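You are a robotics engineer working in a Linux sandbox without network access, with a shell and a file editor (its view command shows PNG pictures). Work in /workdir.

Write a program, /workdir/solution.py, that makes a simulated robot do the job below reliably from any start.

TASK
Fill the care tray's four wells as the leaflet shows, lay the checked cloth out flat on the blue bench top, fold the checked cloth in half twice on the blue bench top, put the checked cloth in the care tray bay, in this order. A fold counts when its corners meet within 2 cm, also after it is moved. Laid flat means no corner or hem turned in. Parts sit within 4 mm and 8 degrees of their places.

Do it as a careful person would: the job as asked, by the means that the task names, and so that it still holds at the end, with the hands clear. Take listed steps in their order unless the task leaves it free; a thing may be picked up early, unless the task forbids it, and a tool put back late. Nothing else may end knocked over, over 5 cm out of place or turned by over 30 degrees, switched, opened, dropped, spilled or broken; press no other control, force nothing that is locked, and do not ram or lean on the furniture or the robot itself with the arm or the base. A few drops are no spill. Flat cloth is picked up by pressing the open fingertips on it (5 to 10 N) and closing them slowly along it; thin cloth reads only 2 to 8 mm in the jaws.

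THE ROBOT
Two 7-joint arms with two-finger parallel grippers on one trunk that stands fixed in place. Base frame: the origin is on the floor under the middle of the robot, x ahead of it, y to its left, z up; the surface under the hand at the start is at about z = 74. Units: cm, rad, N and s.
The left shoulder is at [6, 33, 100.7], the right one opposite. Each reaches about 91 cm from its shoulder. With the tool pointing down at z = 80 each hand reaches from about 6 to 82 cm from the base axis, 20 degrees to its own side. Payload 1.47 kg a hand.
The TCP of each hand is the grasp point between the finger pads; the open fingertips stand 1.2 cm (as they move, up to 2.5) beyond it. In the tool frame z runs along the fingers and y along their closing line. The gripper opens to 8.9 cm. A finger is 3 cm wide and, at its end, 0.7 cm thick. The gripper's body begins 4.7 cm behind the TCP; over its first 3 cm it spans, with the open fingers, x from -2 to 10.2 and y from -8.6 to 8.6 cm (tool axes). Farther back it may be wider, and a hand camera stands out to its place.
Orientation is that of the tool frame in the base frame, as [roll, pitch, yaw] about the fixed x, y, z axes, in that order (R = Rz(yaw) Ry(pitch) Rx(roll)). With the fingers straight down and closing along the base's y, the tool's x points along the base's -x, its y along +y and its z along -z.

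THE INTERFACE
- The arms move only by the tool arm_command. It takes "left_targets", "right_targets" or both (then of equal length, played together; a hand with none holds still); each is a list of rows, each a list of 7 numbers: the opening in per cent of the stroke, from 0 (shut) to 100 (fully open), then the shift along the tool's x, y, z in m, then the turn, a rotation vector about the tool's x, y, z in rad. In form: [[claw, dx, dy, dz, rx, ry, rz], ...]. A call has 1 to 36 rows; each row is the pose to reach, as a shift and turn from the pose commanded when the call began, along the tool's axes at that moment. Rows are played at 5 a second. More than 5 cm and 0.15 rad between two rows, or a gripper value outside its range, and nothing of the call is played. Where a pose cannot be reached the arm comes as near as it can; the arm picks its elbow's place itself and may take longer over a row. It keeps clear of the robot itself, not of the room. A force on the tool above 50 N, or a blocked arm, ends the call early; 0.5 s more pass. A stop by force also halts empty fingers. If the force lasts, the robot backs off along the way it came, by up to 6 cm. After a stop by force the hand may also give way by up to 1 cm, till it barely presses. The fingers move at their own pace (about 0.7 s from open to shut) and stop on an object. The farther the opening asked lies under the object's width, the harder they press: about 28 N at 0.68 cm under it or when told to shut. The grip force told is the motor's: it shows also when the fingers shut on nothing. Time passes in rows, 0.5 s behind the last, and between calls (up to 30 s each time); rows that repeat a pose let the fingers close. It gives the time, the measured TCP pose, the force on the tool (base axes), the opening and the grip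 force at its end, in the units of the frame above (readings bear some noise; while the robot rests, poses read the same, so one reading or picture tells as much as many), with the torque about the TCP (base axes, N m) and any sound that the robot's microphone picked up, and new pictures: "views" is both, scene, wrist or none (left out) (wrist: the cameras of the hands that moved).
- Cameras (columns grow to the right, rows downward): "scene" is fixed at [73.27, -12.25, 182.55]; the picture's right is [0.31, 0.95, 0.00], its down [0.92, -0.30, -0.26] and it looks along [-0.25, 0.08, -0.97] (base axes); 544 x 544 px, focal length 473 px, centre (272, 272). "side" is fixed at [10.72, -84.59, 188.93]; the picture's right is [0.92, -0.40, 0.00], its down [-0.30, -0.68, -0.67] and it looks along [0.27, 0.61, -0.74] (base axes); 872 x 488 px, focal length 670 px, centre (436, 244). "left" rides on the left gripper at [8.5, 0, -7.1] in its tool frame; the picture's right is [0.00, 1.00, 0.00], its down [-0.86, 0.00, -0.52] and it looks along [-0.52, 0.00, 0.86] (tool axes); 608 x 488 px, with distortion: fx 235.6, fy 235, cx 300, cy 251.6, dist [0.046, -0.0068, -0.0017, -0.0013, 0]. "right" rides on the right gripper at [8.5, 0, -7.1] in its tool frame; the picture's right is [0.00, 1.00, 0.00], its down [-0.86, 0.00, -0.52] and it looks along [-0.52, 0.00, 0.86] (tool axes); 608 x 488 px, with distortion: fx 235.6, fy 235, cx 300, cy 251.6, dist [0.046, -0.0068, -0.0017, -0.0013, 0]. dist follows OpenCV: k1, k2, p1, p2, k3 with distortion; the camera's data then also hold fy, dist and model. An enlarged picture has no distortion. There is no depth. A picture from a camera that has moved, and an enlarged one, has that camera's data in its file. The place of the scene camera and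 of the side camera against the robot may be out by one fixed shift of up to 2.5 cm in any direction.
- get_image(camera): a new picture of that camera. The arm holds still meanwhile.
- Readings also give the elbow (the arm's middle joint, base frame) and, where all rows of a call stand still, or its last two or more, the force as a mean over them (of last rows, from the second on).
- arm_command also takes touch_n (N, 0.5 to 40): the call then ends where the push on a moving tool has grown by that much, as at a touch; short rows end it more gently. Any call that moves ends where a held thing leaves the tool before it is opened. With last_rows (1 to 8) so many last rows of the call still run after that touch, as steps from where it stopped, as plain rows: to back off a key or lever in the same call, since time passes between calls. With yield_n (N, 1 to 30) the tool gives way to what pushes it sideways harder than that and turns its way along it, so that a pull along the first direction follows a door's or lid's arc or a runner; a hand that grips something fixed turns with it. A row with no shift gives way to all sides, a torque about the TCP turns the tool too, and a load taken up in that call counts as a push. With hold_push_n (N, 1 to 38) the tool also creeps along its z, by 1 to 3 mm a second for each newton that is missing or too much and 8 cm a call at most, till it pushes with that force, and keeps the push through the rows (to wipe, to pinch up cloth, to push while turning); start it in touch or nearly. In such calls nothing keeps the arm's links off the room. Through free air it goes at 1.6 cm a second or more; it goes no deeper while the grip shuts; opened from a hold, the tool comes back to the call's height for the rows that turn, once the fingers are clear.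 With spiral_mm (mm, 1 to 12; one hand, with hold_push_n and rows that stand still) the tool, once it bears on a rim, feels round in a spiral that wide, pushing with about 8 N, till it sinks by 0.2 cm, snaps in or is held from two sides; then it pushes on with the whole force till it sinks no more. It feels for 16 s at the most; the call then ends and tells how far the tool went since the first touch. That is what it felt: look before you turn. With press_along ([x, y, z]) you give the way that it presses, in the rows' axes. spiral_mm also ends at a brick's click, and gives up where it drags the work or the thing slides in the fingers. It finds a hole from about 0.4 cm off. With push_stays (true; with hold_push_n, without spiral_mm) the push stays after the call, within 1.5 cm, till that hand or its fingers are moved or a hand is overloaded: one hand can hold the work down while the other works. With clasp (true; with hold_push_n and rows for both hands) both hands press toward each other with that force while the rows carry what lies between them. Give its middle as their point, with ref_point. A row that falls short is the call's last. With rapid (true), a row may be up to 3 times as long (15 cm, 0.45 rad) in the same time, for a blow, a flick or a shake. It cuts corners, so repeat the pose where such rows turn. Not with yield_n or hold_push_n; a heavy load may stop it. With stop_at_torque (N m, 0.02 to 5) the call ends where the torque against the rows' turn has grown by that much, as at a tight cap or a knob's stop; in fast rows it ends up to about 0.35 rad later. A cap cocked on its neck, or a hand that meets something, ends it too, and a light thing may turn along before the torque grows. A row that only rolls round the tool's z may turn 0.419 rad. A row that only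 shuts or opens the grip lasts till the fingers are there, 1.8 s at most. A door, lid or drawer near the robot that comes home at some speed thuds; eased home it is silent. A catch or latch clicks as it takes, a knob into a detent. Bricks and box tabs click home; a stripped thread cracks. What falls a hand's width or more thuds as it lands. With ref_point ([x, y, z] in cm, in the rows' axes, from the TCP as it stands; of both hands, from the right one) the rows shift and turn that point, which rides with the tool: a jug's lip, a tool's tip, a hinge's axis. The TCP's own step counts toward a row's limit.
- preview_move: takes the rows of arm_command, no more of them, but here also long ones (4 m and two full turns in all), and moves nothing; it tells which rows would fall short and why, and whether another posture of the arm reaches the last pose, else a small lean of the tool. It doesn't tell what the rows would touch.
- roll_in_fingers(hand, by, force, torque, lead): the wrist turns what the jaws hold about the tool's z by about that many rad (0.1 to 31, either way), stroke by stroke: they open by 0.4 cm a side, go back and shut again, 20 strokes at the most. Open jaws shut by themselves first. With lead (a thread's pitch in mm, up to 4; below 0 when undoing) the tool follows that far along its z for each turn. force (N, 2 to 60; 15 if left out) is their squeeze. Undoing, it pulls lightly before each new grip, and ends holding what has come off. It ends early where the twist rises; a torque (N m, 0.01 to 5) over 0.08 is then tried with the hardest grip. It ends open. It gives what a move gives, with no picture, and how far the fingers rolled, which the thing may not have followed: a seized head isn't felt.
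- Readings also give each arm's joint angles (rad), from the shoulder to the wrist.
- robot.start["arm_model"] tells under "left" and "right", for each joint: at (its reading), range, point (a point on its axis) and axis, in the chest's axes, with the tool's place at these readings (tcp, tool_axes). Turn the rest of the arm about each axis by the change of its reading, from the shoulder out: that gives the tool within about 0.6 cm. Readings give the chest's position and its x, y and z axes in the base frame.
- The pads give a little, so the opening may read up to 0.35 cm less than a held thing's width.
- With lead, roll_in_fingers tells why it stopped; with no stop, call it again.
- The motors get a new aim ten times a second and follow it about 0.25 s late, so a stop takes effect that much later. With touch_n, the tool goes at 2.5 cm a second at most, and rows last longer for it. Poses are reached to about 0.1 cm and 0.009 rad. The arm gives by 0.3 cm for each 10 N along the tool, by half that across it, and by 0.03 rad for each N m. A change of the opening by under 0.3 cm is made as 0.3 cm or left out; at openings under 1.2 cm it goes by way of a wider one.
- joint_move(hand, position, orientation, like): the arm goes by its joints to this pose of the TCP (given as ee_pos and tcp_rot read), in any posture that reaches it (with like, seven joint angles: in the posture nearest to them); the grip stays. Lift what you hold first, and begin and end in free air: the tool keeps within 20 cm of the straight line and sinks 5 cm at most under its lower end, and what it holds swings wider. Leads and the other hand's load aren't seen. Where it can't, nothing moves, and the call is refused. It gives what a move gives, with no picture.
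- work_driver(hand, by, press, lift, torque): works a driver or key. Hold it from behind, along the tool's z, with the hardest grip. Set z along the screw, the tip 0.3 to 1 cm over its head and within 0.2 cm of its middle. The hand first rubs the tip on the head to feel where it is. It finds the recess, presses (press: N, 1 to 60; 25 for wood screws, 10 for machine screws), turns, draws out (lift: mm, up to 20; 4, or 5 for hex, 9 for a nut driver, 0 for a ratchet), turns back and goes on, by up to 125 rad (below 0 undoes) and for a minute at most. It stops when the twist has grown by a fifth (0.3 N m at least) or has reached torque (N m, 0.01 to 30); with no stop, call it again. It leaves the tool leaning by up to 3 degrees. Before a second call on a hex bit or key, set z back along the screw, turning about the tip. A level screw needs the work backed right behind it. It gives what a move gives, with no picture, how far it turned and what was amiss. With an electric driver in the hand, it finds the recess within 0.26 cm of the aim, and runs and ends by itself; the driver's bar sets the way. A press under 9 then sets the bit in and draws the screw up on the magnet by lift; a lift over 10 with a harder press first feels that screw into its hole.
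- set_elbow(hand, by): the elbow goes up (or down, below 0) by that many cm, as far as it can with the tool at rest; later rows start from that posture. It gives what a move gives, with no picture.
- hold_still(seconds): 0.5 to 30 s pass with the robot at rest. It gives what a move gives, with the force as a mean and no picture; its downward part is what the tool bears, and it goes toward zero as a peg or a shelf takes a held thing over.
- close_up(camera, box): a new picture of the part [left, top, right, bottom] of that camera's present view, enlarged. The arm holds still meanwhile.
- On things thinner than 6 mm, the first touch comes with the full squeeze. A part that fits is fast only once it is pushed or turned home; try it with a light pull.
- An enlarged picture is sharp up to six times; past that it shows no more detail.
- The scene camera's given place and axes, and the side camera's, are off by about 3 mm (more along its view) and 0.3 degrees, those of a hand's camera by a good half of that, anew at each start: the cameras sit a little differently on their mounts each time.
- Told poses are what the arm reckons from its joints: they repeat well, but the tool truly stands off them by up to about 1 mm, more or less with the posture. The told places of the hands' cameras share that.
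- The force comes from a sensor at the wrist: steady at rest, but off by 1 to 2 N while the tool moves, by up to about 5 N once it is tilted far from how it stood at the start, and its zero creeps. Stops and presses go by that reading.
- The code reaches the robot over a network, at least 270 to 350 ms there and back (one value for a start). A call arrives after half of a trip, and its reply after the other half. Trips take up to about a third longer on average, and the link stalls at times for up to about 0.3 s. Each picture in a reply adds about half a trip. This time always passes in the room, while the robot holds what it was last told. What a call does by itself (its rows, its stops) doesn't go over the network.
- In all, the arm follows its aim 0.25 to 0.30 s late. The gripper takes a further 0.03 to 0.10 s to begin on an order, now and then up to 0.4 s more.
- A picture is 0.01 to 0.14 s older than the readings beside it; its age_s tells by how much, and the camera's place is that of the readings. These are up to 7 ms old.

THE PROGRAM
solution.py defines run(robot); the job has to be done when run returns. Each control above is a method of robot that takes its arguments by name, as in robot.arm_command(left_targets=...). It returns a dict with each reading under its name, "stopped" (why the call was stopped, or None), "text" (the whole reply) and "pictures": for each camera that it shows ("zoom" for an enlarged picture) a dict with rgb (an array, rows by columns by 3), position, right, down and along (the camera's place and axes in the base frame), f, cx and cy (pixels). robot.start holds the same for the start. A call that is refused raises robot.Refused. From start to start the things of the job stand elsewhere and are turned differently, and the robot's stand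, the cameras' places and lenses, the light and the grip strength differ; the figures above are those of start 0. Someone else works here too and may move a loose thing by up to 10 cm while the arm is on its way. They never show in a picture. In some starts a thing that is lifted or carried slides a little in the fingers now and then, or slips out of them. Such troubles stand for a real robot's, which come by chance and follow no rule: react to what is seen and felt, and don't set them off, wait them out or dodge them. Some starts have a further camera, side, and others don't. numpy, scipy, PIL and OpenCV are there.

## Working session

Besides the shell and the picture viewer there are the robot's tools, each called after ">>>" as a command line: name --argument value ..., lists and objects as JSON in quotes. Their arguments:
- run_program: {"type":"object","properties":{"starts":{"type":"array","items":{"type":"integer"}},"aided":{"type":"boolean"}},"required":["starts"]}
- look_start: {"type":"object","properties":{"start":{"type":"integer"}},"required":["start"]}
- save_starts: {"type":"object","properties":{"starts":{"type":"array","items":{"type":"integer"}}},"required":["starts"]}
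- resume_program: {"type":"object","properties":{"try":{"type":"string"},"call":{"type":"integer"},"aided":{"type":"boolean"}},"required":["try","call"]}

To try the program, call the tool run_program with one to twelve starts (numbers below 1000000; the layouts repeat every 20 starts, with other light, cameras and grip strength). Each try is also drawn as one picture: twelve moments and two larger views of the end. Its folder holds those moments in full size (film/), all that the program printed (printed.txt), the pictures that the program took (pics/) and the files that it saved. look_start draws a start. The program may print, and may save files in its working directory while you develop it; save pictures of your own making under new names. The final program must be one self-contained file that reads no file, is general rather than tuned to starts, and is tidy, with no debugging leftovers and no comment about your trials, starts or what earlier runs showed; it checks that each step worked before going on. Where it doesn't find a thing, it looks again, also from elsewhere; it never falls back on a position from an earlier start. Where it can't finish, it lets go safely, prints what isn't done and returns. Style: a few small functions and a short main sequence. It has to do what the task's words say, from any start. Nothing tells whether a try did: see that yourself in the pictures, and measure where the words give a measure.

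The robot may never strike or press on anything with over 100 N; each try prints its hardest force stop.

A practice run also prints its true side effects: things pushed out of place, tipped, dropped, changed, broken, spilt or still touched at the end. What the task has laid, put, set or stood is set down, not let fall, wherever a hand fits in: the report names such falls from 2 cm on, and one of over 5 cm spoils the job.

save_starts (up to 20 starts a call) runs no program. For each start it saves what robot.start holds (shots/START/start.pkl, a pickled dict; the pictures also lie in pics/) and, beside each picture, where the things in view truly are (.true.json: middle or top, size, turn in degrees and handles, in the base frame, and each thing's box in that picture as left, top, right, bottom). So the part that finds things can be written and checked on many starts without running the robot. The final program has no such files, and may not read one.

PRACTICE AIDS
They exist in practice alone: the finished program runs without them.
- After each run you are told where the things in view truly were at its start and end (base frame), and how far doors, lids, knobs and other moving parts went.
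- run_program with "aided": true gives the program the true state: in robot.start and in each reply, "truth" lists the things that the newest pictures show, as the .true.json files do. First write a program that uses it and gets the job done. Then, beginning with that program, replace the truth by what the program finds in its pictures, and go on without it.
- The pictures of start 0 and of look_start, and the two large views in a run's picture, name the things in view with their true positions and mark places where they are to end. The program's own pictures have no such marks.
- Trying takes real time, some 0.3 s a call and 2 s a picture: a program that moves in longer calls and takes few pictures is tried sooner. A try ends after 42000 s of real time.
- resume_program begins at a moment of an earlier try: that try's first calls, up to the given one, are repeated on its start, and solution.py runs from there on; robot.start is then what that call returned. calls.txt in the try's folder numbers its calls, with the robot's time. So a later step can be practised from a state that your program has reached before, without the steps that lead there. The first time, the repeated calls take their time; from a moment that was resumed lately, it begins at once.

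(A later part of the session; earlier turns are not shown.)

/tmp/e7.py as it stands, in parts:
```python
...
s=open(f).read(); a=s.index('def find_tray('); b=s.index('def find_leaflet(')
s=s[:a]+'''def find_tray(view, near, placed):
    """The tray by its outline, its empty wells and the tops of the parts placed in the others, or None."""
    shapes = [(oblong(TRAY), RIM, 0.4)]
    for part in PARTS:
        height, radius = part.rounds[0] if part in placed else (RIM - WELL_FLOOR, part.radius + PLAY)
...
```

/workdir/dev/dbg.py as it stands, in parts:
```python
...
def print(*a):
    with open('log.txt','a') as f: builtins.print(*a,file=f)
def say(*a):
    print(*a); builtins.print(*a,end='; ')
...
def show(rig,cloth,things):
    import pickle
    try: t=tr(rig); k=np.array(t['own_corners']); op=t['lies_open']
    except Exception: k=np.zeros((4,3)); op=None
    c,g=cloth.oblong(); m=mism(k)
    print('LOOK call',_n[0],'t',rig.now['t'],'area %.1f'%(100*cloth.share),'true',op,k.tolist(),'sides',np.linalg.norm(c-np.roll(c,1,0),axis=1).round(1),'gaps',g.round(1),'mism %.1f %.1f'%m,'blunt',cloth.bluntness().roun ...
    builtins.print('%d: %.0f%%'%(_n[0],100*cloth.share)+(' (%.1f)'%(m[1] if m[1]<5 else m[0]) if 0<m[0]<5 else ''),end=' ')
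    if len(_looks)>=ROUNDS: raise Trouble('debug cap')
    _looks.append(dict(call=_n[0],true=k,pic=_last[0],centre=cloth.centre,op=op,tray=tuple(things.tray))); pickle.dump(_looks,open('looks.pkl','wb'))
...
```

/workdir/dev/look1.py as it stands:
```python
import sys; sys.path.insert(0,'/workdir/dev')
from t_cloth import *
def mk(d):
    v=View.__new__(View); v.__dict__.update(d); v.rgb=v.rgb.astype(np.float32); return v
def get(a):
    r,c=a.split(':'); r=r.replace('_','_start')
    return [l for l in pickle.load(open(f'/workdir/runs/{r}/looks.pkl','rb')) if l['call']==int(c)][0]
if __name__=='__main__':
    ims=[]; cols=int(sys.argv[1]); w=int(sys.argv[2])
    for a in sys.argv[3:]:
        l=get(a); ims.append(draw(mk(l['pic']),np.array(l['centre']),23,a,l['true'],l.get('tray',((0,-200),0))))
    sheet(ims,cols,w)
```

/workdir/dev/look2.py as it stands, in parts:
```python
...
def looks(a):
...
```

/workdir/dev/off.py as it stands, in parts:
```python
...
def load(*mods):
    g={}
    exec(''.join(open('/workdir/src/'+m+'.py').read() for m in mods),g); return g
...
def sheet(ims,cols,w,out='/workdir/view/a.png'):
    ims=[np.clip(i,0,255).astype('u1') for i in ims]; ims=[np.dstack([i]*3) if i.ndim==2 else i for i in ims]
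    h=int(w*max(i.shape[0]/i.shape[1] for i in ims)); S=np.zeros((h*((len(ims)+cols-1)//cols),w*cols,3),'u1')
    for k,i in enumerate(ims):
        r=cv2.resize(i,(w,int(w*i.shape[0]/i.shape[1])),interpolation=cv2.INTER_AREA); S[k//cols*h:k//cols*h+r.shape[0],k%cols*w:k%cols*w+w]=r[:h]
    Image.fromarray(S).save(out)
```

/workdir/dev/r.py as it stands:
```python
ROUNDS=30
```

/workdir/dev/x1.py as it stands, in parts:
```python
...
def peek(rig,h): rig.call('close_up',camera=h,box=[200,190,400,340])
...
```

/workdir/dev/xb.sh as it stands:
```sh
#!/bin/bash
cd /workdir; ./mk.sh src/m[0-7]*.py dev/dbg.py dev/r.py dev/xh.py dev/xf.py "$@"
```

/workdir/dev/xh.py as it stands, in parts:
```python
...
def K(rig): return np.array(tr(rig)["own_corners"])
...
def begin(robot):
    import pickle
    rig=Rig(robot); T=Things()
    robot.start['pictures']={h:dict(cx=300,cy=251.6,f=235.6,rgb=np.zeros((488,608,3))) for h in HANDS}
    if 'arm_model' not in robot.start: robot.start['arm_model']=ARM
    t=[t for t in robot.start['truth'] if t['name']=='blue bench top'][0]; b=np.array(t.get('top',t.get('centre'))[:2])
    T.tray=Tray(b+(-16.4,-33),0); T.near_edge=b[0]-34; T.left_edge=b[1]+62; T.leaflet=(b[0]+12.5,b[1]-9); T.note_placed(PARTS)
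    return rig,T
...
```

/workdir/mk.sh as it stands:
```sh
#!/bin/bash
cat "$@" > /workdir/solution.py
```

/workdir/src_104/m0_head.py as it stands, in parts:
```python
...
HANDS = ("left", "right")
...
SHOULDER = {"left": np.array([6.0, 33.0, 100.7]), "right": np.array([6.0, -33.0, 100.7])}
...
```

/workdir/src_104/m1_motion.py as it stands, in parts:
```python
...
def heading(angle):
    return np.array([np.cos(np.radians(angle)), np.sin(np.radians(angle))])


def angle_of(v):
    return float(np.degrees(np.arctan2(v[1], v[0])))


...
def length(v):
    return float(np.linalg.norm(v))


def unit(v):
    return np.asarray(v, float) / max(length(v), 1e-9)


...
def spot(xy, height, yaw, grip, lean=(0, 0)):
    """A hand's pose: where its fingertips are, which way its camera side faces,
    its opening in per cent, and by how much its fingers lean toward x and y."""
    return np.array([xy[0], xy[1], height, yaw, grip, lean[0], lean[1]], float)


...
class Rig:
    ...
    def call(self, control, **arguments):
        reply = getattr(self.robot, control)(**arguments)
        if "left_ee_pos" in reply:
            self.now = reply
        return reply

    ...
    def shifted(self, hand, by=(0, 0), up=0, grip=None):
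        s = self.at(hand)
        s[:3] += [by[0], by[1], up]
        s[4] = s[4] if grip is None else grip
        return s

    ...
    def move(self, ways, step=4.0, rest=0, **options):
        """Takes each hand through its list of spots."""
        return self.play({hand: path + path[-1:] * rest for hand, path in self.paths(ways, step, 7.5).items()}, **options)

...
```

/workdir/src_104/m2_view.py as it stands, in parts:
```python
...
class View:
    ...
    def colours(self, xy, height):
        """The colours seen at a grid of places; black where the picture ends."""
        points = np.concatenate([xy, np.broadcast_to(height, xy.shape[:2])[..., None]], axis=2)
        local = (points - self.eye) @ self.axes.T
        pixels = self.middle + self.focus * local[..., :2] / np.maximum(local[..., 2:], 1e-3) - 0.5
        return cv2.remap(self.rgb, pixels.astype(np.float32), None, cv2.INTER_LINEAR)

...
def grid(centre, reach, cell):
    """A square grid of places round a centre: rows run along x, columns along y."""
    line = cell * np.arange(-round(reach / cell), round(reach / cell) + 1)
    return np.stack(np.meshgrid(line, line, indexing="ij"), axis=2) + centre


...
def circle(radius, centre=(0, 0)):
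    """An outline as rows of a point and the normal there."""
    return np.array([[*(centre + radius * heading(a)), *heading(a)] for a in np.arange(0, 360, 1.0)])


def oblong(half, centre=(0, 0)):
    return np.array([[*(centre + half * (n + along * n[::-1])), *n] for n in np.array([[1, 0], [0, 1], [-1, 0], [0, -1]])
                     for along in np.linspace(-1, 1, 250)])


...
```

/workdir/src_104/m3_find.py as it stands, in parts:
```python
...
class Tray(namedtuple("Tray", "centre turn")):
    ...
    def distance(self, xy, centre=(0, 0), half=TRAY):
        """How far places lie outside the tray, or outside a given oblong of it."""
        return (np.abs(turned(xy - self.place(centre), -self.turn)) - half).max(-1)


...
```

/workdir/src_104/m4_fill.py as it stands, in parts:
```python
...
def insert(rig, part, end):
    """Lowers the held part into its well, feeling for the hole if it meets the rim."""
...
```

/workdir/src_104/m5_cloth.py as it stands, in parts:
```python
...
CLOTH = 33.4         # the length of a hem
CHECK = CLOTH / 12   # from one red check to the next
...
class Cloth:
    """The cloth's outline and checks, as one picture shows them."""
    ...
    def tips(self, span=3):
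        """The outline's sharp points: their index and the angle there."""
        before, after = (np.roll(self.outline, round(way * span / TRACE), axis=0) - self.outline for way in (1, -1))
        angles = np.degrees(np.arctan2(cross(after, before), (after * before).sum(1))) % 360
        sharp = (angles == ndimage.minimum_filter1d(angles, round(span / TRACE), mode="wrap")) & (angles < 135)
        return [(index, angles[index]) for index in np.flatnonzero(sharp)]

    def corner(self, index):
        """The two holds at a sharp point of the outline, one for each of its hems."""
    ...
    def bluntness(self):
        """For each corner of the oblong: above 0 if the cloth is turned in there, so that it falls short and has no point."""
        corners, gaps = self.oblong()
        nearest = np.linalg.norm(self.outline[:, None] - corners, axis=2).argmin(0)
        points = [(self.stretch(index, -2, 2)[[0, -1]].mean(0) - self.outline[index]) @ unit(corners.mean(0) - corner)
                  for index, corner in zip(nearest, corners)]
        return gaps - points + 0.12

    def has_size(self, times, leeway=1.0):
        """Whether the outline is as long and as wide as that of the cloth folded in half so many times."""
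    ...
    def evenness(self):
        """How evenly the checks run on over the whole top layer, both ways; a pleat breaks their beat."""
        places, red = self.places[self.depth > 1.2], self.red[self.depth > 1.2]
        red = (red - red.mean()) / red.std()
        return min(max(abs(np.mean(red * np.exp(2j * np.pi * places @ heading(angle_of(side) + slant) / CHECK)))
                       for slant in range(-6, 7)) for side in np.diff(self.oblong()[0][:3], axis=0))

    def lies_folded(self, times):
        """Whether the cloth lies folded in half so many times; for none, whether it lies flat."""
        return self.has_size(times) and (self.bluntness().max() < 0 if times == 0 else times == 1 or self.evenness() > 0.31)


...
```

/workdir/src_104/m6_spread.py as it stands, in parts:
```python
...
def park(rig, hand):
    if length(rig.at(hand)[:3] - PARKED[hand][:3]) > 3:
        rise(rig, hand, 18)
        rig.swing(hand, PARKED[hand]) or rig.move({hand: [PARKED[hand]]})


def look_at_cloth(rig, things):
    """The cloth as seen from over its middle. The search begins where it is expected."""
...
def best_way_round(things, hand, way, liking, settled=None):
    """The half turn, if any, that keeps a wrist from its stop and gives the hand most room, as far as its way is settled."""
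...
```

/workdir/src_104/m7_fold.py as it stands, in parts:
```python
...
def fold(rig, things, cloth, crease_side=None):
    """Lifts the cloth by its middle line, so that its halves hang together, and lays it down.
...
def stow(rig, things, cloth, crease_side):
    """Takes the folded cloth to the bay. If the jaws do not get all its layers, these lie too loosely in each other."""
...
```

```bash
cd /workdir && cat > dev/x40.py <<'EOF'
def cc(*a): pass
def st(rig,tag):
    k=K(rig); say('\n'+tag,k[3]-[0,0,74],'partner',k[np.argsort(np.linalg.norm(k-k[3],axis=1))[1]]-k[3],'all',np.round(spatial.distance.pdist(k).max(),1))
def stroke(rig,things,corner,inward,push=5):
    hand, other = sorted(HANDS, key=lambda hand: length(corner - SHOULDER[hand][:2] - 30 * heading(0)))
    park(rig, other)
    way = np.array([spot(corner + inset * inward, height, angle_of(-inward) + 90, 0) for inset, height in ((5, 14), (5, 1.3), (1.3, 1.1), (1.3, 0))])
    way[:, 3] += best_way_round(things, hand, way, 0)[0]
    rig.move({hand: way[:2]}); rig.move({hand: way[2:3]}, step=0.7); st(rig,'swept')
    rig.move({hand: way[3:]}, step=0.3, touch_n=push); st(rig,'pressed')
    rig.move({hand: [rig.shifted(hand, up=8)]}, step=2); st(rig,'free'); peek(rig,hand)
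    rig.call('hold_still',seconds=8); st(rig,'8s')
def run(robot):
    rig,T=begin(robot); T.cloth=K(rig)[:,:2].mean(0); say(K(rig))
    cloth=look_at_cloth(rig,T); st(rig,'flat'); c,g=cloth.oblong(); say(c,g,cloth.bluntness())
    cloth,side=fold(rig,T,cloth); st(rig,'f1')
    cloth,side=fold(rig,T,cloth,side); st(rig,'f2')
    c=cloth.oblong()[0]; corner=c[np.argmin(np.linalg.norm(c-K(rig)[3,:2],axis=1))]
    stroke(rig,T,corner,unit(c.mean(0)-corner))
    cloth=look_at_cloth(rig,T); st(rig,'looked')
    stow(rig,T,cloth,side); st(rig,'bay')
EOF
dev/xb.sh dev/x40.py
```

```text
(no output)
```

>>> resume_program --try "104_start149" --call 379 --aided true

```text
start 149: the program ran to its end; ended at 1109 s after 70 calls; force stops 0; side effects: none; picture: runs/105_start149/film.png
truly, at the start (base frame, cm): flax oil bottle middle [70.5, -28.9, 78.9], turned -106.0 degrees; wax tin middle [72.2, -10.5, 75.7], turned -6.0 degrees; scouring salt jar middle [61.4, -11.1, 77.5], turned -177.0 degrees; pot brush middle [69.2, -43.8, 77.5], turned 105.0 degrees; checked cloth middle [55.7, 36.2, 75.7], its own corners [[48.5, 40.3, 74.1], [44.8, 31.4, 75.0], [59.8, 41.4, 77.7], [57.6, 47.1, 74.1]], 23% lying open; blue bench top top [68.0, 5.0, 74.0], turned -90.0 degrees; care tray bay top [48.5, -28.0, 74.6], turned -90.0 degrees; care tray middle [51.6, -28.0, 75.4], turned -90.0 degrees
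truly, at the end (base frame, cm): flax oil bottle middle [62.2, -19.8, 80.3], turned -38.0 degrees; wax tin middle [62.1, -25.2, 77.1], turned 138.0 degrees; scouring salt jar middle [62.1, -31.1, 78.9], turned 42.0 degrees; pot brush middle [62.0, -36.2, 78.9], turned 104.0 degrees; checked cloth middle [47.9, -27.6, 75.0], its own corners [[55.8, -19.1, 74.9], [55.6, -19.4, 74.7], [55.9, -19.9, 74.7], [54.5, -20.7, 77.2]], 25% lying open; blue bench top top [68.0, 5.0, 74.0], turned -90.0 degrees; care tray bay top [48.2, -28.0, 74.6], turned -90.0 degrees; care tray middle [51.3, -28.0, 75.4], turned -90.0 degrees
[[41.6, 28.6, 74.2], [39.8, -5.1, 74.1], [73.4, -6.9, 74.1], [74.1, 25.8, 76.0]]; 2: 102% 
flat [74.1, 25.8, 2.0] partner [-32.5, 2.8, -1.8] all 47.7; [[39.8, -5.1], [73.2, -6.8], [75.2, 26.9], [41.5, 28.3]] [0.2, 0.2, 0.5, 0.1] [-0.9, -1.0, -0.4, -1.1]; FOLD1 120; 20: 52% (1.7) 
f1 [74.0, 12.7, 2.2] partner [1.7, -0.1, -2.1] all 34.0; FOLD2 195; 41: 26% (1.9) 
f2 [60.0, 6.4, 2.5] partner [0.9, -0.9, -2.4] all 2.9; 
swept [61.2, 5.6, 1.1] partner [0.6, 0.1, -0.8] all 1.1; 
pressed [61.3, 5.4, 0.3] partner [-0.3, 0.0, -0.2] all 0.9; 
free [60.1, 6.4, 2.5] partner [0.8, -0.9, -2.4] all 2.9; 
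8s [60.1, 6.4, 2.5] partner [0.8, -0.9, -2.4] all 2.9; 55: 26% (1.9) 
looked [60.1, 6.4, 2.5] partner [0.8, -0.9, -2.4] all 2.9; TOW 0.45; 70: 26% (2.1) 
bay [54.5, -20.7, 3.2] partner [1.4, 0.8, -2.5] all 3.1;
```

```bash
cd /workdir; cat > dev/t_z.py <<'EOF'
import sys; sys.path.insert(0,'/workdir/dev')
from look1 import *
ims=[]
for a in sys.argv[1:]:
    l=get(a); v=mk(l['pic']); k=l['true']; tray=Tray(np.array(l['tray'][0]),l['tray'][1]); c=np.array(l['centre']); r=11.5
    cl=Cloth(v,grid(c,20,.1),tray,0); co,g=cl.oblong()
    im=(255*(v.colours(grid(c,r,.04),0.4)/255)**0.7)[::-1,::-1].astype('u1').copy()
    px=lambda p:(int((c[1]+r-p[1])*25),int((c[0]+r-p[0])*25))
    for j,i in enumerate(np.argsort(k[:,2])): cv2.circle(im,px(k[i]),5,[(0,0,255),(0,255,0),(255,255,0),(255,0,255)][j],2)
    cv2.putText(im,a+' m%.1f'%spatial.distance.pdist(k).max()+' z'+str((np.sort(k[:,2])-74).round(1)),(3,560),0,.65,(255,255,0),2)
    cv2.putText(im,str(np.linalg.norm(co-np.roll(co,1,0),axis=1).round(1)),(3,535),0,.65,(255,255,0),2)
    ims.append(im)
sheet(ims,4,480)
EOF
python3 dev/t_z.py 103_123:342 103_138:412 096_113:387 096_108:265 096_116:429 103_114:221 103_120:191 103_117:219; python3 dev/t_f2.py 103 | head -30; cat dev/t_f2.py
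```

```text
103_start114 hang z [4.2 3.4 3.4 4.3] ahead [ 1.1  1.  -0.4 -1.7] | final [ 1.3  0.  -0.1  0.2] side [-0.4  0.   0.2  0.3] z [0.1 0.2 0.4 1.1] tail -4.0
103_start115 hang z [3.2 3.3 3.2 4.3] ahead [ 1.5  1.3 -1.3 -1.5] | final [ 0.5  0.  -0.1  0.3] side [0.  0.  0.6 0.6] z [0.1 0.1 0.2 0.5] tail -3.8
103_start117 hang z [2.2 1.8 1.8 2.7] ahead [ 1.2  0.  -0.2 -1. ] | final [ 0.6  0.  -0.4  0.4] side [-0.4  0.  -0.3  0.1] z [0.1 0.2 0.3 0.4] tail -5.1
103_start119 hang z [4.  3.5 4.2 5.1] ahead [ 2.6  1.6 -1.9 -2.3] | final [0.9 0.  0.2 0.6] side [-0.4  0.   0.2  0.6] z [0.1 0.3 0.5 1. ] tail -3.6
103_start120 hang z [3.7 3.3 3.3 4.6] ahead [ 1.8  1.3 -1.  -2.1] | final [0.7 0.  0.  0.7] side [0.2 0.  0.5 0.3] z [0.1 0.1 0.2 1.5] tail -3.8
103_start121 hang z [2.7 1.9 2.3 3.3] ahead [ 1.5  1.  -0.7 -1.8] | final [ 1.   0.  -0.3  0.2] side [-0.3  0.  -0.4  0.4] z [0.1 0.2 0.5 0.7] tail -5.1
103_start122 hang z [4.  3.1 3.6 4.7] ahead [ 2.1  1.  -1.  -2.1] | final [0.9 0.  0.2 0.8] side [-0.6  0.   0.4  0.7] z [0.1 0.2 0.4 0.5] tail -4.0
103_start123 hang z [2.7 2.  1.8 4.6] ahead [ 2.   1.7 -1.  -2.7] | final [ 1.   0.  -0.4  1.7] side [0.3 0.  0.6 0.7] z [0.1 0.1 0.6 1.7] tail -5.1
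103_start124 hang z [3.5 3.6 3.4 4.4] ahead [ 1.1  1.  -0.6 -1.5] | final [0.7 0.  0.1 0.4] side [0.7 0.  0.8 0.4] z [0.1 0.1 0.5 0.7] tail -4.0
103_start138 hang z [3.3 2.4 2.1 4. ] ahead [ 1.7  0.4 -0.3 -1.8] | final [1.6 0.  0.  1.5] side [0.6 0.  0.1 0.9] z [0.1 0.1 0.3 0.9] tail -5.3
103_start138 hang z [2.7 2.4 2.4 4. ] ahead [ 0.7  0.6 -0.2 -1.1] | final [0.6 0.  0.2 1.3] side [0.6 0.  2.1 2.2] z [0.1 0.4 0.1 0.6] tail -5.2
import sys,re,glob,numpy as np
np.set_printoptions(precision=1,suppress=True,linewidth=200)
for f in sorted(sum((glob.glob(f'/workdir/runs/{a}*/log.txt') for a in sys.argv[1:]),[])):
    L=open(f).read().split('\n'); hang=None
    for i,l in enumerate(L):
        if 'hang t' in l: hang=np.array(eval(re.search(r'corners (\[\[.*\]\])',l).group(1)))
        if l.startswith('FOLD2') and 'FAILED' not in l and 'FOLDED' in L[i+1]:
            k=np.array(eval(L[i+1].split('z ')[1])); d=float(l.split()[1]); u=np.array([np.cos(np.radians(d)),np.sin(np.radians(d))])
            a=hang[:,:2]@u; a-=a.mean()
            low=[0,1] if a[:2].sum()>0 else [2,3]
            alt=[0,3] if a[[0,3]].sum()>0 else [1,2]
            if a[alt].sum()>a[low].sum(): low=alt
            up=[j for j in range(4) if j not in low]
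            b=max(low,key=lambda j:k[j,0]); il=sum(low)-b
            t=[j for j in up if (j-b)%2][0]; iu=sum(up)-t; o=[b,il,iu,t]
            print(f.split('/')[-2],'hang z',hang[o,2]-74,'ahead',a[o],'| final',k[o,0]-k[il,0],'side',np.abs(k[o,1])-abs(k[il,1]),'z',k[o,2],'tail',k[il,0])
```

View /workdir/view/a.png

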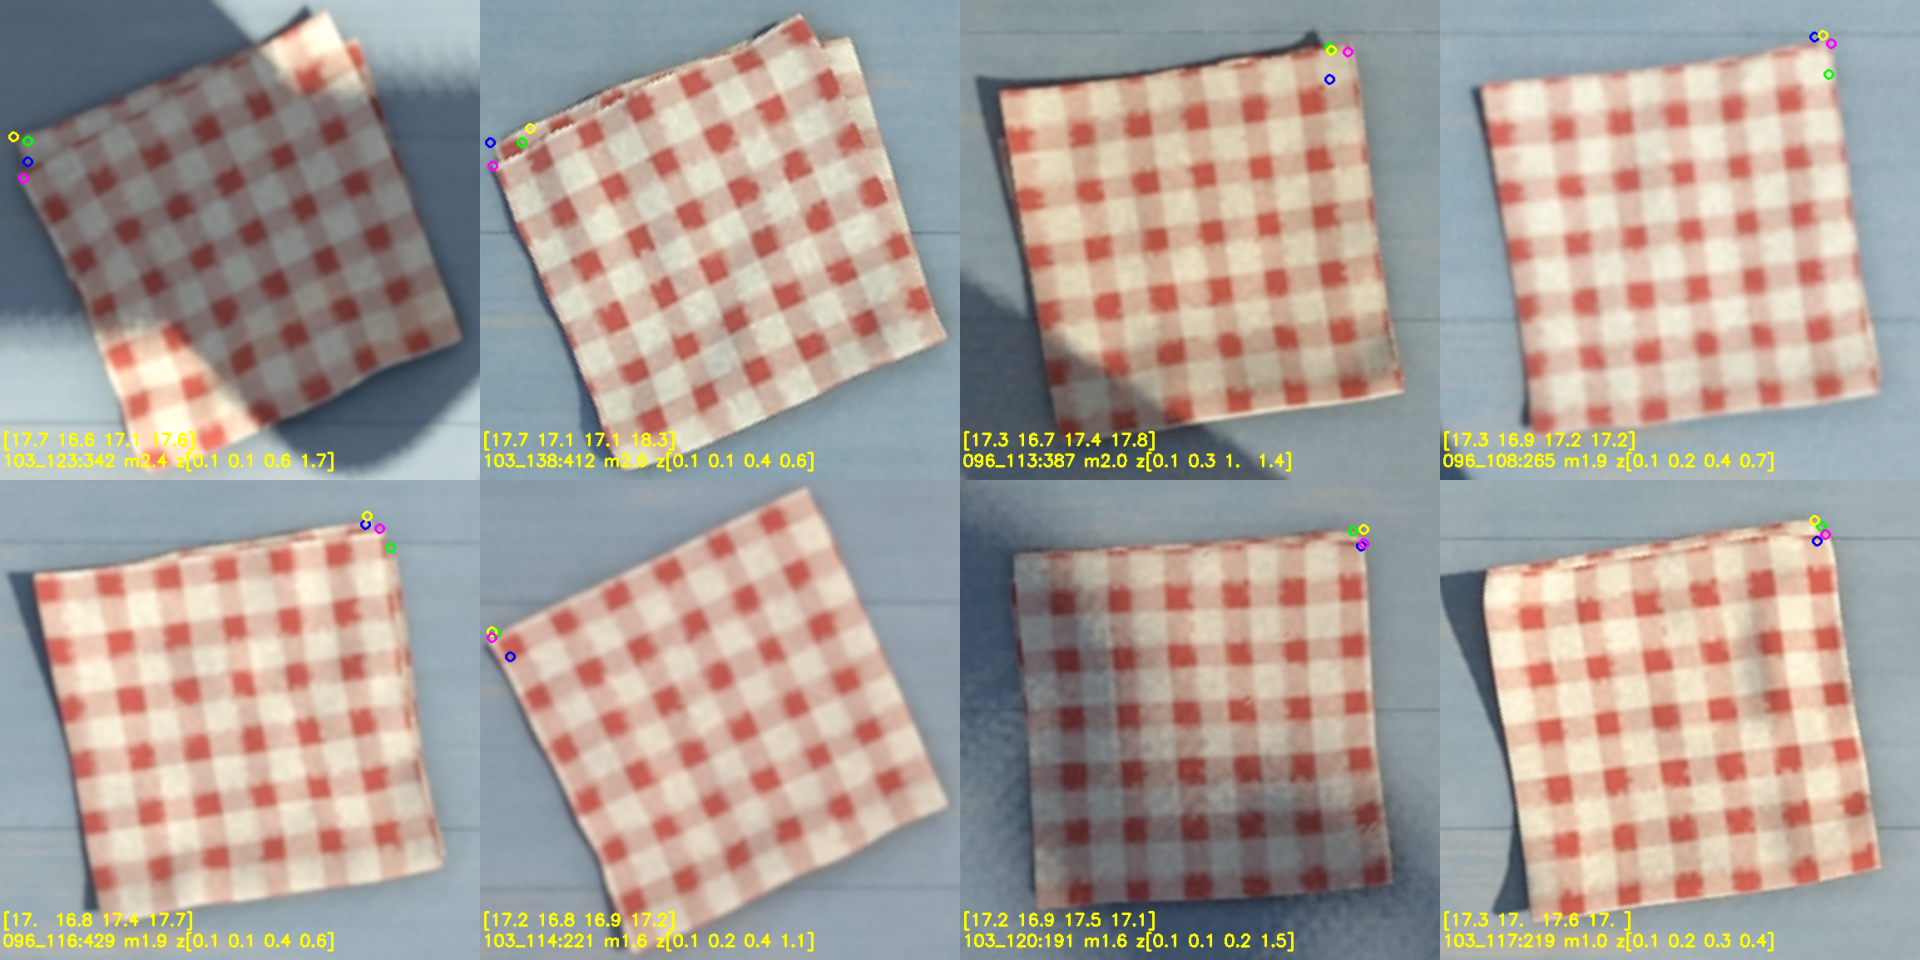

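```bash
cd /workdir && cat > dev/t_up2.py <<'EOF'
import sys; sys.path.insert(0,'/workdir/dev')
from look1 import *
import glob
R=[]
for d in sorted(sum((glob.glob(f'/workdir/runs/{a}*') for a in sys.argv[1:]),[])):
    try: L=pickle.load(open(d+'/looks.pkl','rb'))
    except Exception: continue
    for l in L:
        k=l['true']; m=spatial.distance.pdist(k).max()
        if 0<m<5 and 'tray' in l:
            tray=Tray(np.array(l['tray'][0]),l['tray'][1]); cl=Cloth(mk(l['pic']),grid(np.array(l['centre']),20,.1),tray,0)
            if not cl.has_size(2,2) or tray.distance(cl.centre)<0: continue
            i=min((i for i,_ in cl.tips()),key=lambda i:length(cl.outline[i]-k[:,:2].mean(0)))
            co,g=cl.oblong(); s=np.linalg.norm(co-np.roll(co,1,0),axis=1); o=cl.outline.astype('f4')
            R.append((m,spatial.distance.pdist(k[:,:2]).max(),cl.lies_folded(2),400*cl.share,400*cv2.contourArea(cv2.convexHull(o))/CLOTH**2,s.max(),s.min(),g.max(),max(cv2.minAreaRect(o)[1]),cl.evenness(),cl.corner(i)[0].sure,d[-12:].split('/')[-1].replace('start','')+':%d'%l['call']))
for r in sorted(R,reverse=True): print('m%.1f/%.1f ok%d a%.0f h%.0f s%.1f %.1f g%.1f box%.1f e%.2f s%.1f %s'%r)
EOF
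python3 dev/t_up2.py 064 084 096 103
```

```text
m4.6/4.6 ok0 a112 h114 s18.5 16.9 g1.7 box18.6 e0.43 s0.0 084_96:384
m4.6/4.6 ok0 a112 h114 s18.4 16.9 g1.8 box18.6 e0.43 s0.0 084_96:382
m4.5/4.5 ok0 a93 h96 s17.6 14.6 g1.6 box18.0 e0.33 s0.1 064_86:445
m4.0/4.0 ok1 a106 h108 s17.6 16.7 g0.9 box18.1 e0.42 s0.1 096_109:498
m3.7/3.6 ok0 a110 h111 s18.3 16.8 g1.2 box18.4 e0.29 s0.0 064_89:208
m3.5/3.5 ok1 a106 h107 s17.5 16.7 g0.5 box17.7 e0.44 s0.4 084_92:173
m3.4/3.4 ok1 a104 h105 s17.2 16.9 g0.7 box17.5 e0.42 s0.6 084_98:235
m3.4/3.4 ok0 a111 h112 s18.7 17.1 g1.0 box18.5 e0.41 s0.0 064_86:404
m3.1/3.0 ok1 a111 h117 s18.2 17.1 g1.0 box18.8 e0.39 s0.0 084_93:367
m3.1/3.0 ok1 a110 h118 s18.4 16.7 g1.0 box18.9 e0.39 s0.0 084_93:369
m3.0/2.9 ok0 a109 h110 s18.7 16.4 g1.6 box18.6 e0.41 s0.2 096_116:308
m3.0/2.9 ok0 a109 h110 s18.7 16.4 g1.5 box18.6 e0.40 s0.1 096_116:310
m2.9/2.7 ok1 a106 h109 s17.8 16.6 g1.2 box17.8 e0.42 s0.1 084_96:229
m2.8/2.6 ok1 a106 h107 s17.5 16.8 g0.8 box17.6 e0.44 s0.4 084_95:462
m2.6/2.3 ok1 a107 h108 s18.0 16.9 g1.0 box18.0 e0.40 s0.6 084_101:343
m2.6/2.5 ok1 a111 h112 s18.3 17.1 g1.5 box18.4 e0.42 s0.1 103_138:412
m2.4/2.1 ok1 a107 h109 s17.7 16.6 g1.1 box17.8 e0.42 s0.6 103_123:342
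m2.2/2.2 ok1 a107 h108 s17.3 17.1 g0.6 box17.6 e0.43 s0.7 084_101:328
m2.2/2.2 ok1 a109 h110 s18.0 16.9 g0.8 box17.9 e0.43 s0.7 084_103:226
m2.2/2.2 ok1 a107 h109 s17.4 17.0 g0.5 box17.8 e0.44 s0.4 064_91:194
m2.1/1.7 ok1 a106 h107 s17.4 16.7 g0.4 box17.6 e0.42 s0.9 064_85:247
m2.1/2.1 ok1 a107 h107 s17.4 16.7 g0.5 box17.5 e0.44 s0.8 064_90:506
m2.0/1.6 ok1 a108 h109 s17.8 16.7 g0.5 box17.8 e0.44 s0.4 096_113:387
m1.9/1.9 ok1 a107 h108 s17.3 16.9 g0.3 box17.8 e0.44 s0.7 096_108:265
m1.9/1.9 ok1 a106 h108 s17.3 16.7 g0.4 box17.6 e0.43 s0.7 064_82:234
m1.9/1.9 ok1 a105 h106 s17.3 16.7 g0.4 box17.4 e0.43 s1.0 064_80:234
m1.9/1.7 ok0 a111 h113 s18.7 16.7 g1.2 box18.6 e0.43 s0.4 103_138:200
m1.9/1.7 ok0 a111 h113 s18.6 16.7 g1.2 box18.6 e0.43 s0.4 103_138:202
m1.9/1.9 ok1 a107 h108 s17.7 16.8 g0.9 box17.8 e0.43 s0.3 096_116:429
m1.8/1.8 ok1 a108 h108 s17.5 17.0 g0.5 box17.6 e0.44 s0.8 064_83:264
m1.8/1.7 ok1 a102 h104 s16.9 16.7 g0.3 box17.4 e0.42 s0.8 084_97:199
m1.7/1.6 ok1 a107 h109 s18.1 16.7 g0.6 box18.2 e0.40 s0.6 064_84:270
m1.6/1.5 ok1 a105 h106 s17.2 16.8 g0.5 box17.4 e0.43 s1.0 103_114:221
m1.6/1.6 ok1 a110 h111 s17.9 17.0 g0.9 box18.0 e0.44 s0.1 064_89:192
m1.6/0.8 ok1 a107 h108 s17.5 16.9 g0.4 box17.7 e0.43 s0.2 103_120:191
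m1.6/1.6 ok1 a107 h109 s18.2 16.7 g1.2 box18.2 e0.34 s0.4 064_84:286
m1.6/1.5 ok1 a103 h104 s17.2 16.6 g0.5 box17.3 e0.42 s0.6 096_111:195
m1.6/1.6 ok1 a107 h109 s17.6 16.6 g0.7 box17.8 e0.42 s0.5 084_102:291
m1.5/1.5 ok1 a106 h108 s17.3 16.8 g0.7 box17.8 e0.43 s0.4 084_94:222
m1.5/1.5 ok1 a104 h106 s17.1 16.8 g0.5 box17.5 e0.42 s0.5 084_99:193
m1.4/1.1 ok1 a106 h107 s17.5 16.7 g0.4 box17.6 e0.44 s1.0 103_119:212
m1.4/1.3 ok1 a107 h108 s17.5 16.9 g0.5 box17.6 e0.44 s1.0 096_105:225
m1.4/1.4 ok1 a107 h109 s17.5 17.1 g0.6 box18.1 e0.44 s0.7 064_87:227
m1.4/1.4 ok1 a108 h108 s18.0 16.8 g0.8 box18.0 e0.43 s0.3 096_110:305
m1.4/1.3 ok1 a107 h109 s17.6 16.7 g0.6 box18.0 e0.43 s0.4 103_122:230
m1.3/1.3 ok1 a105 h107 s17.4 16.5 g0.5 box17.5 e0.43 s0.7 103_121:208
m1.2/1.2 ok1 a110 h111 s18.1 17.1 g1.0 box18.2 e0.44 s0.7 096_106:189
m1.0/1.0 ok1 a106 h107 s17.4 16.8 g0.3 box17.6 e0.41 s0.2 103_124:292
m1.0/1.0 ok1 a107 h108 s17.6 17.0 g0.6 box17.7 e0.43 s0.1 103_117:219
m0.9/0.9 ok1 a105 h106 s17.1 16.9 g0.5 box17.4 e0.43 s0.4 103_115:225
m0.9/0.8 ok1 a106 h107 s17.3 16.8 g0.4 box17.7 e0.42 s0.5 096_112:190
m0.8/0.8 ok1 a103 h104 s17.2 16.6 g0.4 box17.7 e0.42 s0.7 096_107:210
```

```bash
cd /workdir && cat > dev/t_up3.py <<'EOF'
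import sys; sys.path.insert(0,'/workdir/dev')
from look1 import *
import glob
np.set_printoptions(precision=1,suppress=True,linewidth=200)
for d in sorted(sum((glob.glob(f'/workdir/runs/{a}*') for a in sys.argv[1:]),[])):
    try: L=pickle.load(open(d+'/looks.pkl','rb'))
    except Exception: continue
    for a,b,c in zip(L,L[1:],L[2:]):
        if a['op'] and a['op']>0.95 and b['op']<0.56 and c['op']<0.3:
            print(d.split('/')[-1].replace('start',''),a['call'],'z0',a['true'][:,2]-74,'z1',b['true'][:,2]-74,'z2',c['true'][:,2]-74,'m %.1f %.1f'%(spatial.distance.pdist(c['true']).max(),spatial.distance.pdist(c['true'][:,:2]).max()))
EOF
python3 dev/t_up3.py 084 096 103
```

```text
084_101 287 z0 [1.1 0.1 1.4 0.8] z1 [0.1 0.3 1.6 0.1] z2 [0.5 0.3 2.  0.6] m 2.2 2.2
084_102 250 z0 [0.1 0.7 0.1 0.1] z1 [0.2 0.1 0.1 0.1] z2 [0.1 0.2 0.4 0.6] m 1.6 1.6
084_102 483 z0 [0.4 0.1 0.4 1.2] z1 [0.8 0.6 0.1 1.3] z2 [0.7 0.6 0.7 0.1] m 5.6 5.6
084_103 185 z0 [0.1 0.1 0.3 0.1] z1 [0.3 0.3 0.1 0.1] z2 [0.4 0.1 0.1 0.2] m 2.2 2.2
084_92 132 z0 [0.1 0.3 0.1 0.1] z1 [0.3 0.1 0.1 0.1] z2 [1.4 0.3 0.1 0.7] m 3.5 3.5
084_94 181 z0 [0.5 0.1 0.5 0.1] z1 [0.5 0.1 0.1 0.3] z2 [0.1 0.1 0.2 0.6] m 1.5 1.5
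084_95 242 z0 [0.1 0.1 0.1 0.1] z1 [0.7 0.6 0.3 0.1] z2 [1.  0.4 0.7 0.1] m 5.6 5.6
084_95 421 z0 [0.1 0.2 0.1 0.1] z1 [0.7 0.3 0.1 0.5] z2 [0.4 0.1 0.1 1.2] m 2.8 2.6
084_96 188 z0 [0.1 0.1 0.1 0.2] z1 [1.  0.7 0.1 0.3] z2 [0.4 1.1 0.1 0.1] m 2.9 2.7
084_96 341 z0 [0.4 0.1 0.1 0.1] z1 [0.1 0.7 1.  0.1] z2 [0.1 0.1 0.1 0.3] m 4.6 4.6
084_97 158 z0 [0.1 0.5 0.1 0.1] z1 [0.3 0.6 0.1 0.1] z2 [0.1 0.6 0.1 0.3] m 1.8 1.7
084_98 194 z0 [0.1 0.1 0.1 0.1] z1 [0.9 0.2 0.1 0.7] z2 [0.1 0.1 0.1 0.7] m 3.4 3.4
084_99 152 z0 [0.1 0.1 0.2 0.1] z1 [0.1 0.3 0.4 0.1] z2 [0.2 0.5 0.1 0.1] m 1.5 1.5
096_105 185 z0 [0.1 0.5 0.5 0.8] z1 [0.3 0.1 0.1 1. ] z2 [0.8 0.3 0.3 0.1] m 1.4 1.3
096_106 149 z0 [0.1 0.1 0.1 0.2] z1 [0.4 0.1 0.2 0.6] z2 [0.1 0.3 0.4 0.1] m 1.2 1.2
096_107 170 z0 [0.1 0.1 0.3 0.1] z1 [0.3 0.1 0.1 0.3] z2 [0.1 0.1 0.3 0.6] m 0.8 0.8
096_108 225 z0 [0.1 0.1 0.1 0.1] z1 [0.1 0.1 0.2 0.1] z2 [0.1 0.2 0.7 0.4] m 1.9 1.9
096_109 280 z0 [0.1 0.1 0.1 0.2] z1 [0.2 0.1 0.1 0.3] z2 [0.5 0.4 0.1 0.6] m 5.7 5.7
096_109 458 z0 [0.1 1.2 0.1 1.5] z1 [0.2 1.5 0.5 0.1] z2 [1.  0.1 0.1 0.1] m 4.0 4.0
096_110 265 z0 [0.1 0.1 0.4 0.1] z1 [0.1 0.1 0.1 0.1] z2 [0.2 0.1 0.1 0.7] m 1.4 1.4
096_111 155 z0 [0.1 0.1 0.1 0.1] z1 [0.1 0.1 0.3 0.3] z2 [0.4 0.1 0.1 0.6] m 1.6 1.5
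096_112 150 z0 [0.1 0.1 0.1 0.1] z1 [0.3 0.2 0.1 0.1] z2 [0.1 0.6 0.4 0.2] m 0.9 0.8
096_113 347 z0 [0.1 0.1 0.4 0.1] z1 [0.1 0.3 1.1 0.8] z2 [0.3 0.1 1.4 1. ] m 2.0 1.6
096_116 268 z0 [0.1 0.1 0.1 0.1] z1 [0.3 0.2 0.2 0.1] z2 [0.1 0.6 0.9 0.2] m 3.0 2.9
096_116 389 z0 [0.1 0.1 1.5 0.1] z1 [0.1 0.2 1.9 0.6] z2 [0.4 0.6 0.1 0.1] m 1.9 1.9
096_118 213 z0 [0.2 0.1 0.4 0.3] z1 [0.1 0.3 0.6 0.4] z2 [0.3 0.1 0.3 0.1] m 5.2 5.2
096_118 392 z0 [0.2 0.1 0.1 0.1] z1 [1.2 0.8 0.1 0.3] z2 [0.1 0.1 0.1 0.1] m 5.1 5.1
103_114 181 z0 [0.6 0.1 0.1 0.2] z1 [0.9 0.1 0.1 0.1] z2 [1.1 0.1 0.2 0.4] m 1.6 1.5
103_115 185 z0 [0.6 0.1 0.1 0.1] z1 [1.2 0.2 0.1 0.8] z2 [0.1 0.5 0.2 0.1] m 0.9 0.9
103_117 179 z0 [0.1 0.1 0.3 0.5] z1 [0.2 0.2 0.1 0.1] z2 [0.1 0.4 0.3 0.2] m 1.0 1.0
103_119 172 z0 [0.4 0.1 0.1 0.1] z1 [0.5 0.1 0.1 0.2] z2 [1.  0.5 0.3 0.1] m 1.4 1.1
103_120 151 z0 [0.1 1.  0.3 0.1] z1 [0.3 1.2 0.1 0.1] z2 [0.1 1.5 0.2 0.1] m 1.6 0.8
103_121 168 z0 [0.1 0.1 0.1 0.2] z1 [0.2 0.1 0.1 0.4] z2 [0.7 0.5 0.2 0.1] m 1.3 1.3
103_122 190 z0 [0.1 0.1 0.1 1. ] z1 [0.1 0.1 0.2 1.2] z2 [0.2 0.4 0.5 0.1] m 1.4 1.3
103_123 302 z0 [0.4 1.  0.1 0.1] z1 [0.5 1.2 0.1 0.1] z2 [0.1 1.7 0.6 0.1] m 2.4 2.1
103_124 252 z0 [0.1 0.1 0.5 0.1] z1 [0.9 0.4 0.1 0.5] z2 [0.1 0.7 0.5 0.1] m 1.0 1.0
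103_138 160 z0 [0.1 0.2 0.6 0.2] z1 [0.3 0.1 0.1 0.4] z2 [0.1 0.1 0.3 0.9] m 1.9 1.7
103_138 372 z0 [0.3 0.2 0.1 0.1] z1 [0.1 0.1 0.2 0.8] z2 [0.1 0.4 0.1 0.6] m 2.6 2.5
```

```bash
cd /workdir && cat > dev/t_up4.py <<'EOF'
import sys; sys.path.insert(0,'/workdir/dev')
from look1 import *
import look2,glob
R=[]
def patch(cl,o,a,b,lo,hi):
    u,v=np.meshgrid(np.arange(lo,hi,.1),np.arange(lo,hi,.1))
    cells=(o+u[...,None]*a+v[...,None]*b-cl.places[0,0])/cl.cell
    return cv2.remap(cl.red,cells[...,::-1].astype('f4'),None,cv2.INTER_LINEAR)[u+v<lo+hi]
def feats(cl,kxy):
    co,g=cl.oblong(); i=np.argmin(np.linalg.norm(co-kxy,axis=1)); a,b=unit(co[i-1]-co[i]),unit(co[i-3]-co[i]); out=[]
    sd=cl.red[cl.depth>1].std()
    for lo,hi in ((.5,3),(.9,3.3),(1.2,3.6)):
        A=patch(cl,co[i],a,b,lo,hi); B=patch(cl,co[i]+CHECK*(a+b),a,b,lo,hi); out.append(np.abs(A-B).mean()/sd)
    return out
for d in sorted(sum((glob.glob(f'/workdir/runs/{a}*') for a in sys.argv[1:]),[])):
    try: L=pickle.load(open(d+'/looks.pkl','rb'))
    except Exception: continue
    for l in L:
        k=l['true']; m=spatial.distance.pdist(k).max()
        if 0<m<5 and 'tray' in l:
            tray=Tray(np.array(l['tray'][0]),l['tray'][1]); cl=Cloth(mk(l['pic']),grid(np.array(l['centre']),20,.1),tray,0)
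            if not cl.lies_folded(2): continue
            R.append((*feats(cl,k[:,:2].mean(0)),np.ptp(k[:,2]),m,spatial.distance.pdist(k[:,:2]).max(),d[-12:].split('/')[-1].replace('start','')+':%d'%l['call']+('bay' if tray.distance(cl.centre)<0 else '')))
for r in sorted(R,key=lambda r:-r[1])[:34]: print('%.2f %.2f %.2f z%.1f m%.1f/%.1f %s'%r)
print([r[-1]+' %.2f'%r[1] for r in sorted(R,key=lambda r:-r[1])[34:] if r[4]>2],len(R))
EOF
python3 dev/t_up4.py 064 084 096 103 105
```

```text
1.12 0.96 0.74 z0.7 m3.1/3.0 084_93:367
1.10 0.94 0.71 z0.7 m3.1/3.0 084_93:369
1.20 0.93 0.70 z0.7 m1.6/1.6 064_84:286
0.85 0.93 0.69 z1.9 m3.1/2.7 084_101:359bay
0.86 0.93 0.68 z1.9 m3.1/2.7 084_101:357bay
0.85 0.82 0.57 z1.3 m2.1/2.1 064_85:266bay
1.21 0.68 0.35 z0.7 m1.7/1.6 064_84:270
0.77 0.65 0.49 z0.5 m2.6/2.5 103_138:412
0.84 0.49 0.38 z1.6 m2.4/2.1 103_123:342
0.85 0.49 0.33 z1.0 m2.9/2.7 084_96:229
0.71 0.46 0.36 z1.3 m3.2/2.9 084_96:246bay
0.67 0.45 0.38 z0.5 m3.1/3.1 084_92:187bay
0.70 0.44 0.32 z1.3 m3.2/2.9 084_96:244bay
0.73 0.37 0.14 z1.8 m2.6/2.3 084_101:343
0.58 0.35 0.26 z1.1 m2.6/2.4 084_98:249bay
0.39 0.32 0.24 z1.1 m1.6/1.6 103_138:426bay
0.55 0.32 0.20 z0.9 m4.0/4.0 096_109:498
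0.30 0.31 0.35 z0.7 m1.0/0.8 103_124:307bay
0.30 0.31 0.28 z0.4 m0.6/0.5 103_115:240bay
0.28 0.30 0.32 z0.7 m1.4/1.3 096_105:225
0.32 0.29 0.26 z0.4 m1.5/1.5 084_99:193
0.50 0.28 0.31 z0.5 m1.6/1.5 096_111:195
0.27 0.28 0.29 z0.6 m1.3/1.3 103_121:208
0.26 0.26 0.27 z0.5 m1.3/1.3 084_102:307bay
0.28 0.25 0.20 z0.8 m1.1/0.8 064_80:248bay
0.27 0.25 0.24 z0.6 m1.1/1.0 064_91:208bay
0.24 0.25 0.26 z0.5 m1.3/1.3 084_102:305bay
0.27 0.24 0.24 z0.4 m1.2/1.2 084_99:207bay
0.36 0.24 0.17 z1.3 m3.5/3.5 084_92:173
0.28 0.24 0.19 z1.0 m1.6/1.5 103_114:221
0.26 0.23 0.19 z0.5 m1.6/1.6 084_102:291
0.30 0.23 0.21 z0.8 m1.4/1.4 084_97:214bay
0.65 0.22 0.17 z2.4 m2.9/1.9 105_149:55
0.68 0.22 0.15 z2.4 m2.9/1.9 105_149:41
['105_149:70bay 0.19', '084_95:462 0.16', '084_103:226 0.14', '084_98:235 0.13', '064_85:247 0.12', '084_101:328 0.12', '096_113:387 0.10', '064_90:506 0.10', '064_91:194 0.08'] 84
```

```bash
cd /workdir && python3 - <<'EOF'
s=open('dev/t_up4.py').read()
s=s.replace('''    co,g=cl.oblong(); i=np.argmin(np.linalg.norm(co-kxy,axis=1)); a,b=unit(co[i-1]-co[i]),unit(co[i-3]-co[i]); out=[]
    sd=cl.red[cl.depth>1].std()
    for lo,hi in ((.5,3),(.9,3.3),(1.2,3.6)):
        A=patch(cl,co[i],a,b,lo,hi); B=patch(cl,co[i]+CHECK*(a+b),a,b,lo,hi); out.append(np.abs(A-B).mean()/sd)
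    return out''','''    co,g=cl.oblong(); j=np.argmin(np.linalg.norm(co-kxy,axis=1)); out=[]
    sd=cl.red[cl.depth>1].std()
    for lo,hi in ((.5,3),(.4,2.5)):
        e=[]
        for i in range(4):
            a,b=unit(co[i-1]-co[i]),unit(co[i-3]-co[i])
            A=patch(cl,co[i],a,b,lo,hi); B=patch(cl,co[i]+CHECK*(a+b),a,b,lo,hi); e.append((A-B).std()/sd if lo<.5 else np.abs(A-B).mean()/sd)
        out+=[max(e),e[j]]
    return out''')
s=s[:s.index('for r in sorted(R')]+'''for r in sorted(R,key=lambda r:-r[0])[:36]: print('%.2f %.2f | %.2f %.2f z%.1f m%.1f/%.1f %s'%r)
print([r[-1]+' %.2f'%r[0] for r in sorted(R,key=lambda r:-r[0])[36:] if r[5]>2],len(R))
'''
open('dev/t_up4.py','w').write(s)
EOF
python3 dev/t_up4.py 064 084 096 103 105
```

```text
1.39 0.71 | 1.77 0.96 z1.3 m3.2/2.9 084_96:246bay
1.38 0.70 | 1.76 0.96 z1.3 m3.2/2.9 084_96:244bay
1.28 1.12 | 1.60 1.33 z0.7 m3.1/3.0 084_93:367
1.28 1.10 | 1.58 1.33 z0.7 m3.1/3.0 084_93:369
1.21 1.21 | 1.57 1.57 z0.7 m1.7/1.6 064_84:270
1.20 1.20 | 1.80 1.37 z0.7 m1.6/1.6 064_84:286
1.12 0.67 | 1.61 1.05 z0.5 m3.1/3.1 084_92:187bay
1.06 0.58 | 1.56 1.01 z1.1 m2.6/2.4 084_98:249bay
0.99 0.73 | 1.25 1.14 z1.8 m2.6/2.3 084_101:343
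0.90 0.77 | 1.07 1.05 z0.5 m2.6/2.5 103_138:412
0.86 0.86 | 1.15 1.01 z1.9 m3.1/2.7 084_101:357bay
0.85 0.85 | 1.10 1.03 z1.9 m3.1/2.7 084_101:359bay
0.85 0.85 | 1.04 1.04 z1.0 m2.9/2.7 084_96:229
0.85 0.85 | 0.79 0.79 z1.3 m2.1/2.1 064_85:266bay
0.84 0.84 | 1.31 1.31 z1.6 m2.4/2.1 103_123:342
0.68 0.68 | 1.08 1.08 z2.4 m2.9/1.9 105_149:41
0.66 0.20 | 0.46 0.22 z0.5 m0.6/0.5 096_112:204bay
0.65 0.65 | 1.04 1.04 z2.4 m2.9/1.9 105_149:55
0.64 0.07 | 0.81 0.09 z0.2 m0.8/0.8 064_87:241bay
0.60 0.13 | 0.91 0.21 z1.7 m2.2/2.2 084_101:328
0.59 0.22 | 1.12 0.58 z0.5 m1.5/1.5 084_94:222
0.58 0.22 | 0.77 0.28 z0.6 m1.3/1.2 096_105:244bay
0.57 0.27 | 0.69 0.11 z0.6 m1.1/1.0 064_91:208bay
0.55 0.55 | 0.71 0.71 z0.9 m4.0/4.0 096_109:498
0.54 0.54 | 0.88 0.88 z1.2 m1.4/1.1 096_113:402bay
0.53 0.53 | 1.22 1.22 z0.6 m1.4/1.4 096_110:305
0.52 0.30 | 0.55 0.27 z0.4 m0.6/0.5 103_115:240bay
0.52 0.27 | 0.83 0.74 z0.5 m1.9/1.9 096_116:429
0.52 0.23 | 0.57 0.36 z0.9 m1.9/1.9 064_80:234
0.52 0.33 | 0.72 0.72 z0.6 m3.4/3.4 084_98:235
0.51 0.28 | 1.03 0.51 z0.3 m2.2/2.2 084_103:226
0.51 0.12 | 0.72 0.15 z0.4 m2.2/2.2 064_91:194
0.51 0.37 | 0.66 0.46 z0.6 m1.6/1.6 064_89:192
0.50 0.50 | 0.86 0.86 z0.5 m1.6/1.5 096_111:195
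0.49 0.20 | 0.84 0.39 z0.5 m1.3/1.3 084_103:240bay
0.46 0.09 | 0.80 0.14 z0.5 m1.8/1.7 084_97:199
['064_85:247 0.44', '084_92:173 0.36', '084_95:462 0.33', '064_90:506 0.30', '105_149:70bay 0.29', '096_113:387 0.27'] 84
```

```bash
cd /workdir && python3 - <<'EOF'
s=open('dev/t_up4.py').read()
s=s.replace('def feats(cl,kxy):','def feats(cl,kxy,bay):').replace('out+=[max(e),e[j]]','out+=[max(e[i] for i in np.argsort(co@heading(270 if bay else 195))[:2]),e[j]]').replace('k[:,:2].mean(0)),np.ptp','k[:,:2].mean(0),tray.distance(cl.centre)<0),np.ptp').replace('[:36]','[12:26]').replace('[36:]','[26:]')
open('dev/t_up4.py','w').write(s)
EOF
python3 dev/t_up4.py 064 084 096 103 105
```

```text
0.85 0.85 | 1.04 1.04 z1.0 m2.9/2.7 084_96:229
0.85 0.85 | 0.79 0.79 z1.3 m2.1/2.1 064_85:266bay
0.84 0.84 | 1.31 1.31 z1.6 m2.4/2.1 103_123:342
0.68 0.68 | 1.08 1.08 z2.4 m2.9/1.9 105_149:41
0.65 0.65 | 1.04 1.04 z2.4 m2.9/1.9 105_149:55
0.60 0.13 | 0.91 0.21 z1.7 m2.2/2.2 084_101:328
0.58 0.22 | 0.77 0.28 z0.6 m1.3/1.2 096_105:244bay
0.55 0.55 | 0.71 0.71 z0.9 m4.0/4.0 096_109:498
0.54 0.54 | 0.88 0.88 z1.2 m1.4/1.1 096_113:402bay
0.53 0.53 | 1.22 1.22 z0.6 m1.4/1.4 096_110:305
0.52 0.27 | 0.83 0.74 z0.5 m1.9/1.9 096_116:429
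0.52 0.33 | 0.72 0.72 z0.6 m3.4/3.4 084_98:235
0.51 0.28 | 1.03 0.51 z0.3 m2.2/2.2 084_103:226
0.51 0.37 | 0.66 0.46 z0.6 m1.6/1.6 064_89:192
['064_85:247 0.40', '064_91:194 0.36', '084_92:173 0.36', '084_95:462 0.33', '064_90:506 0.30', '105_149:70bay 0.29', '096_113:387 0.27'] 84
```

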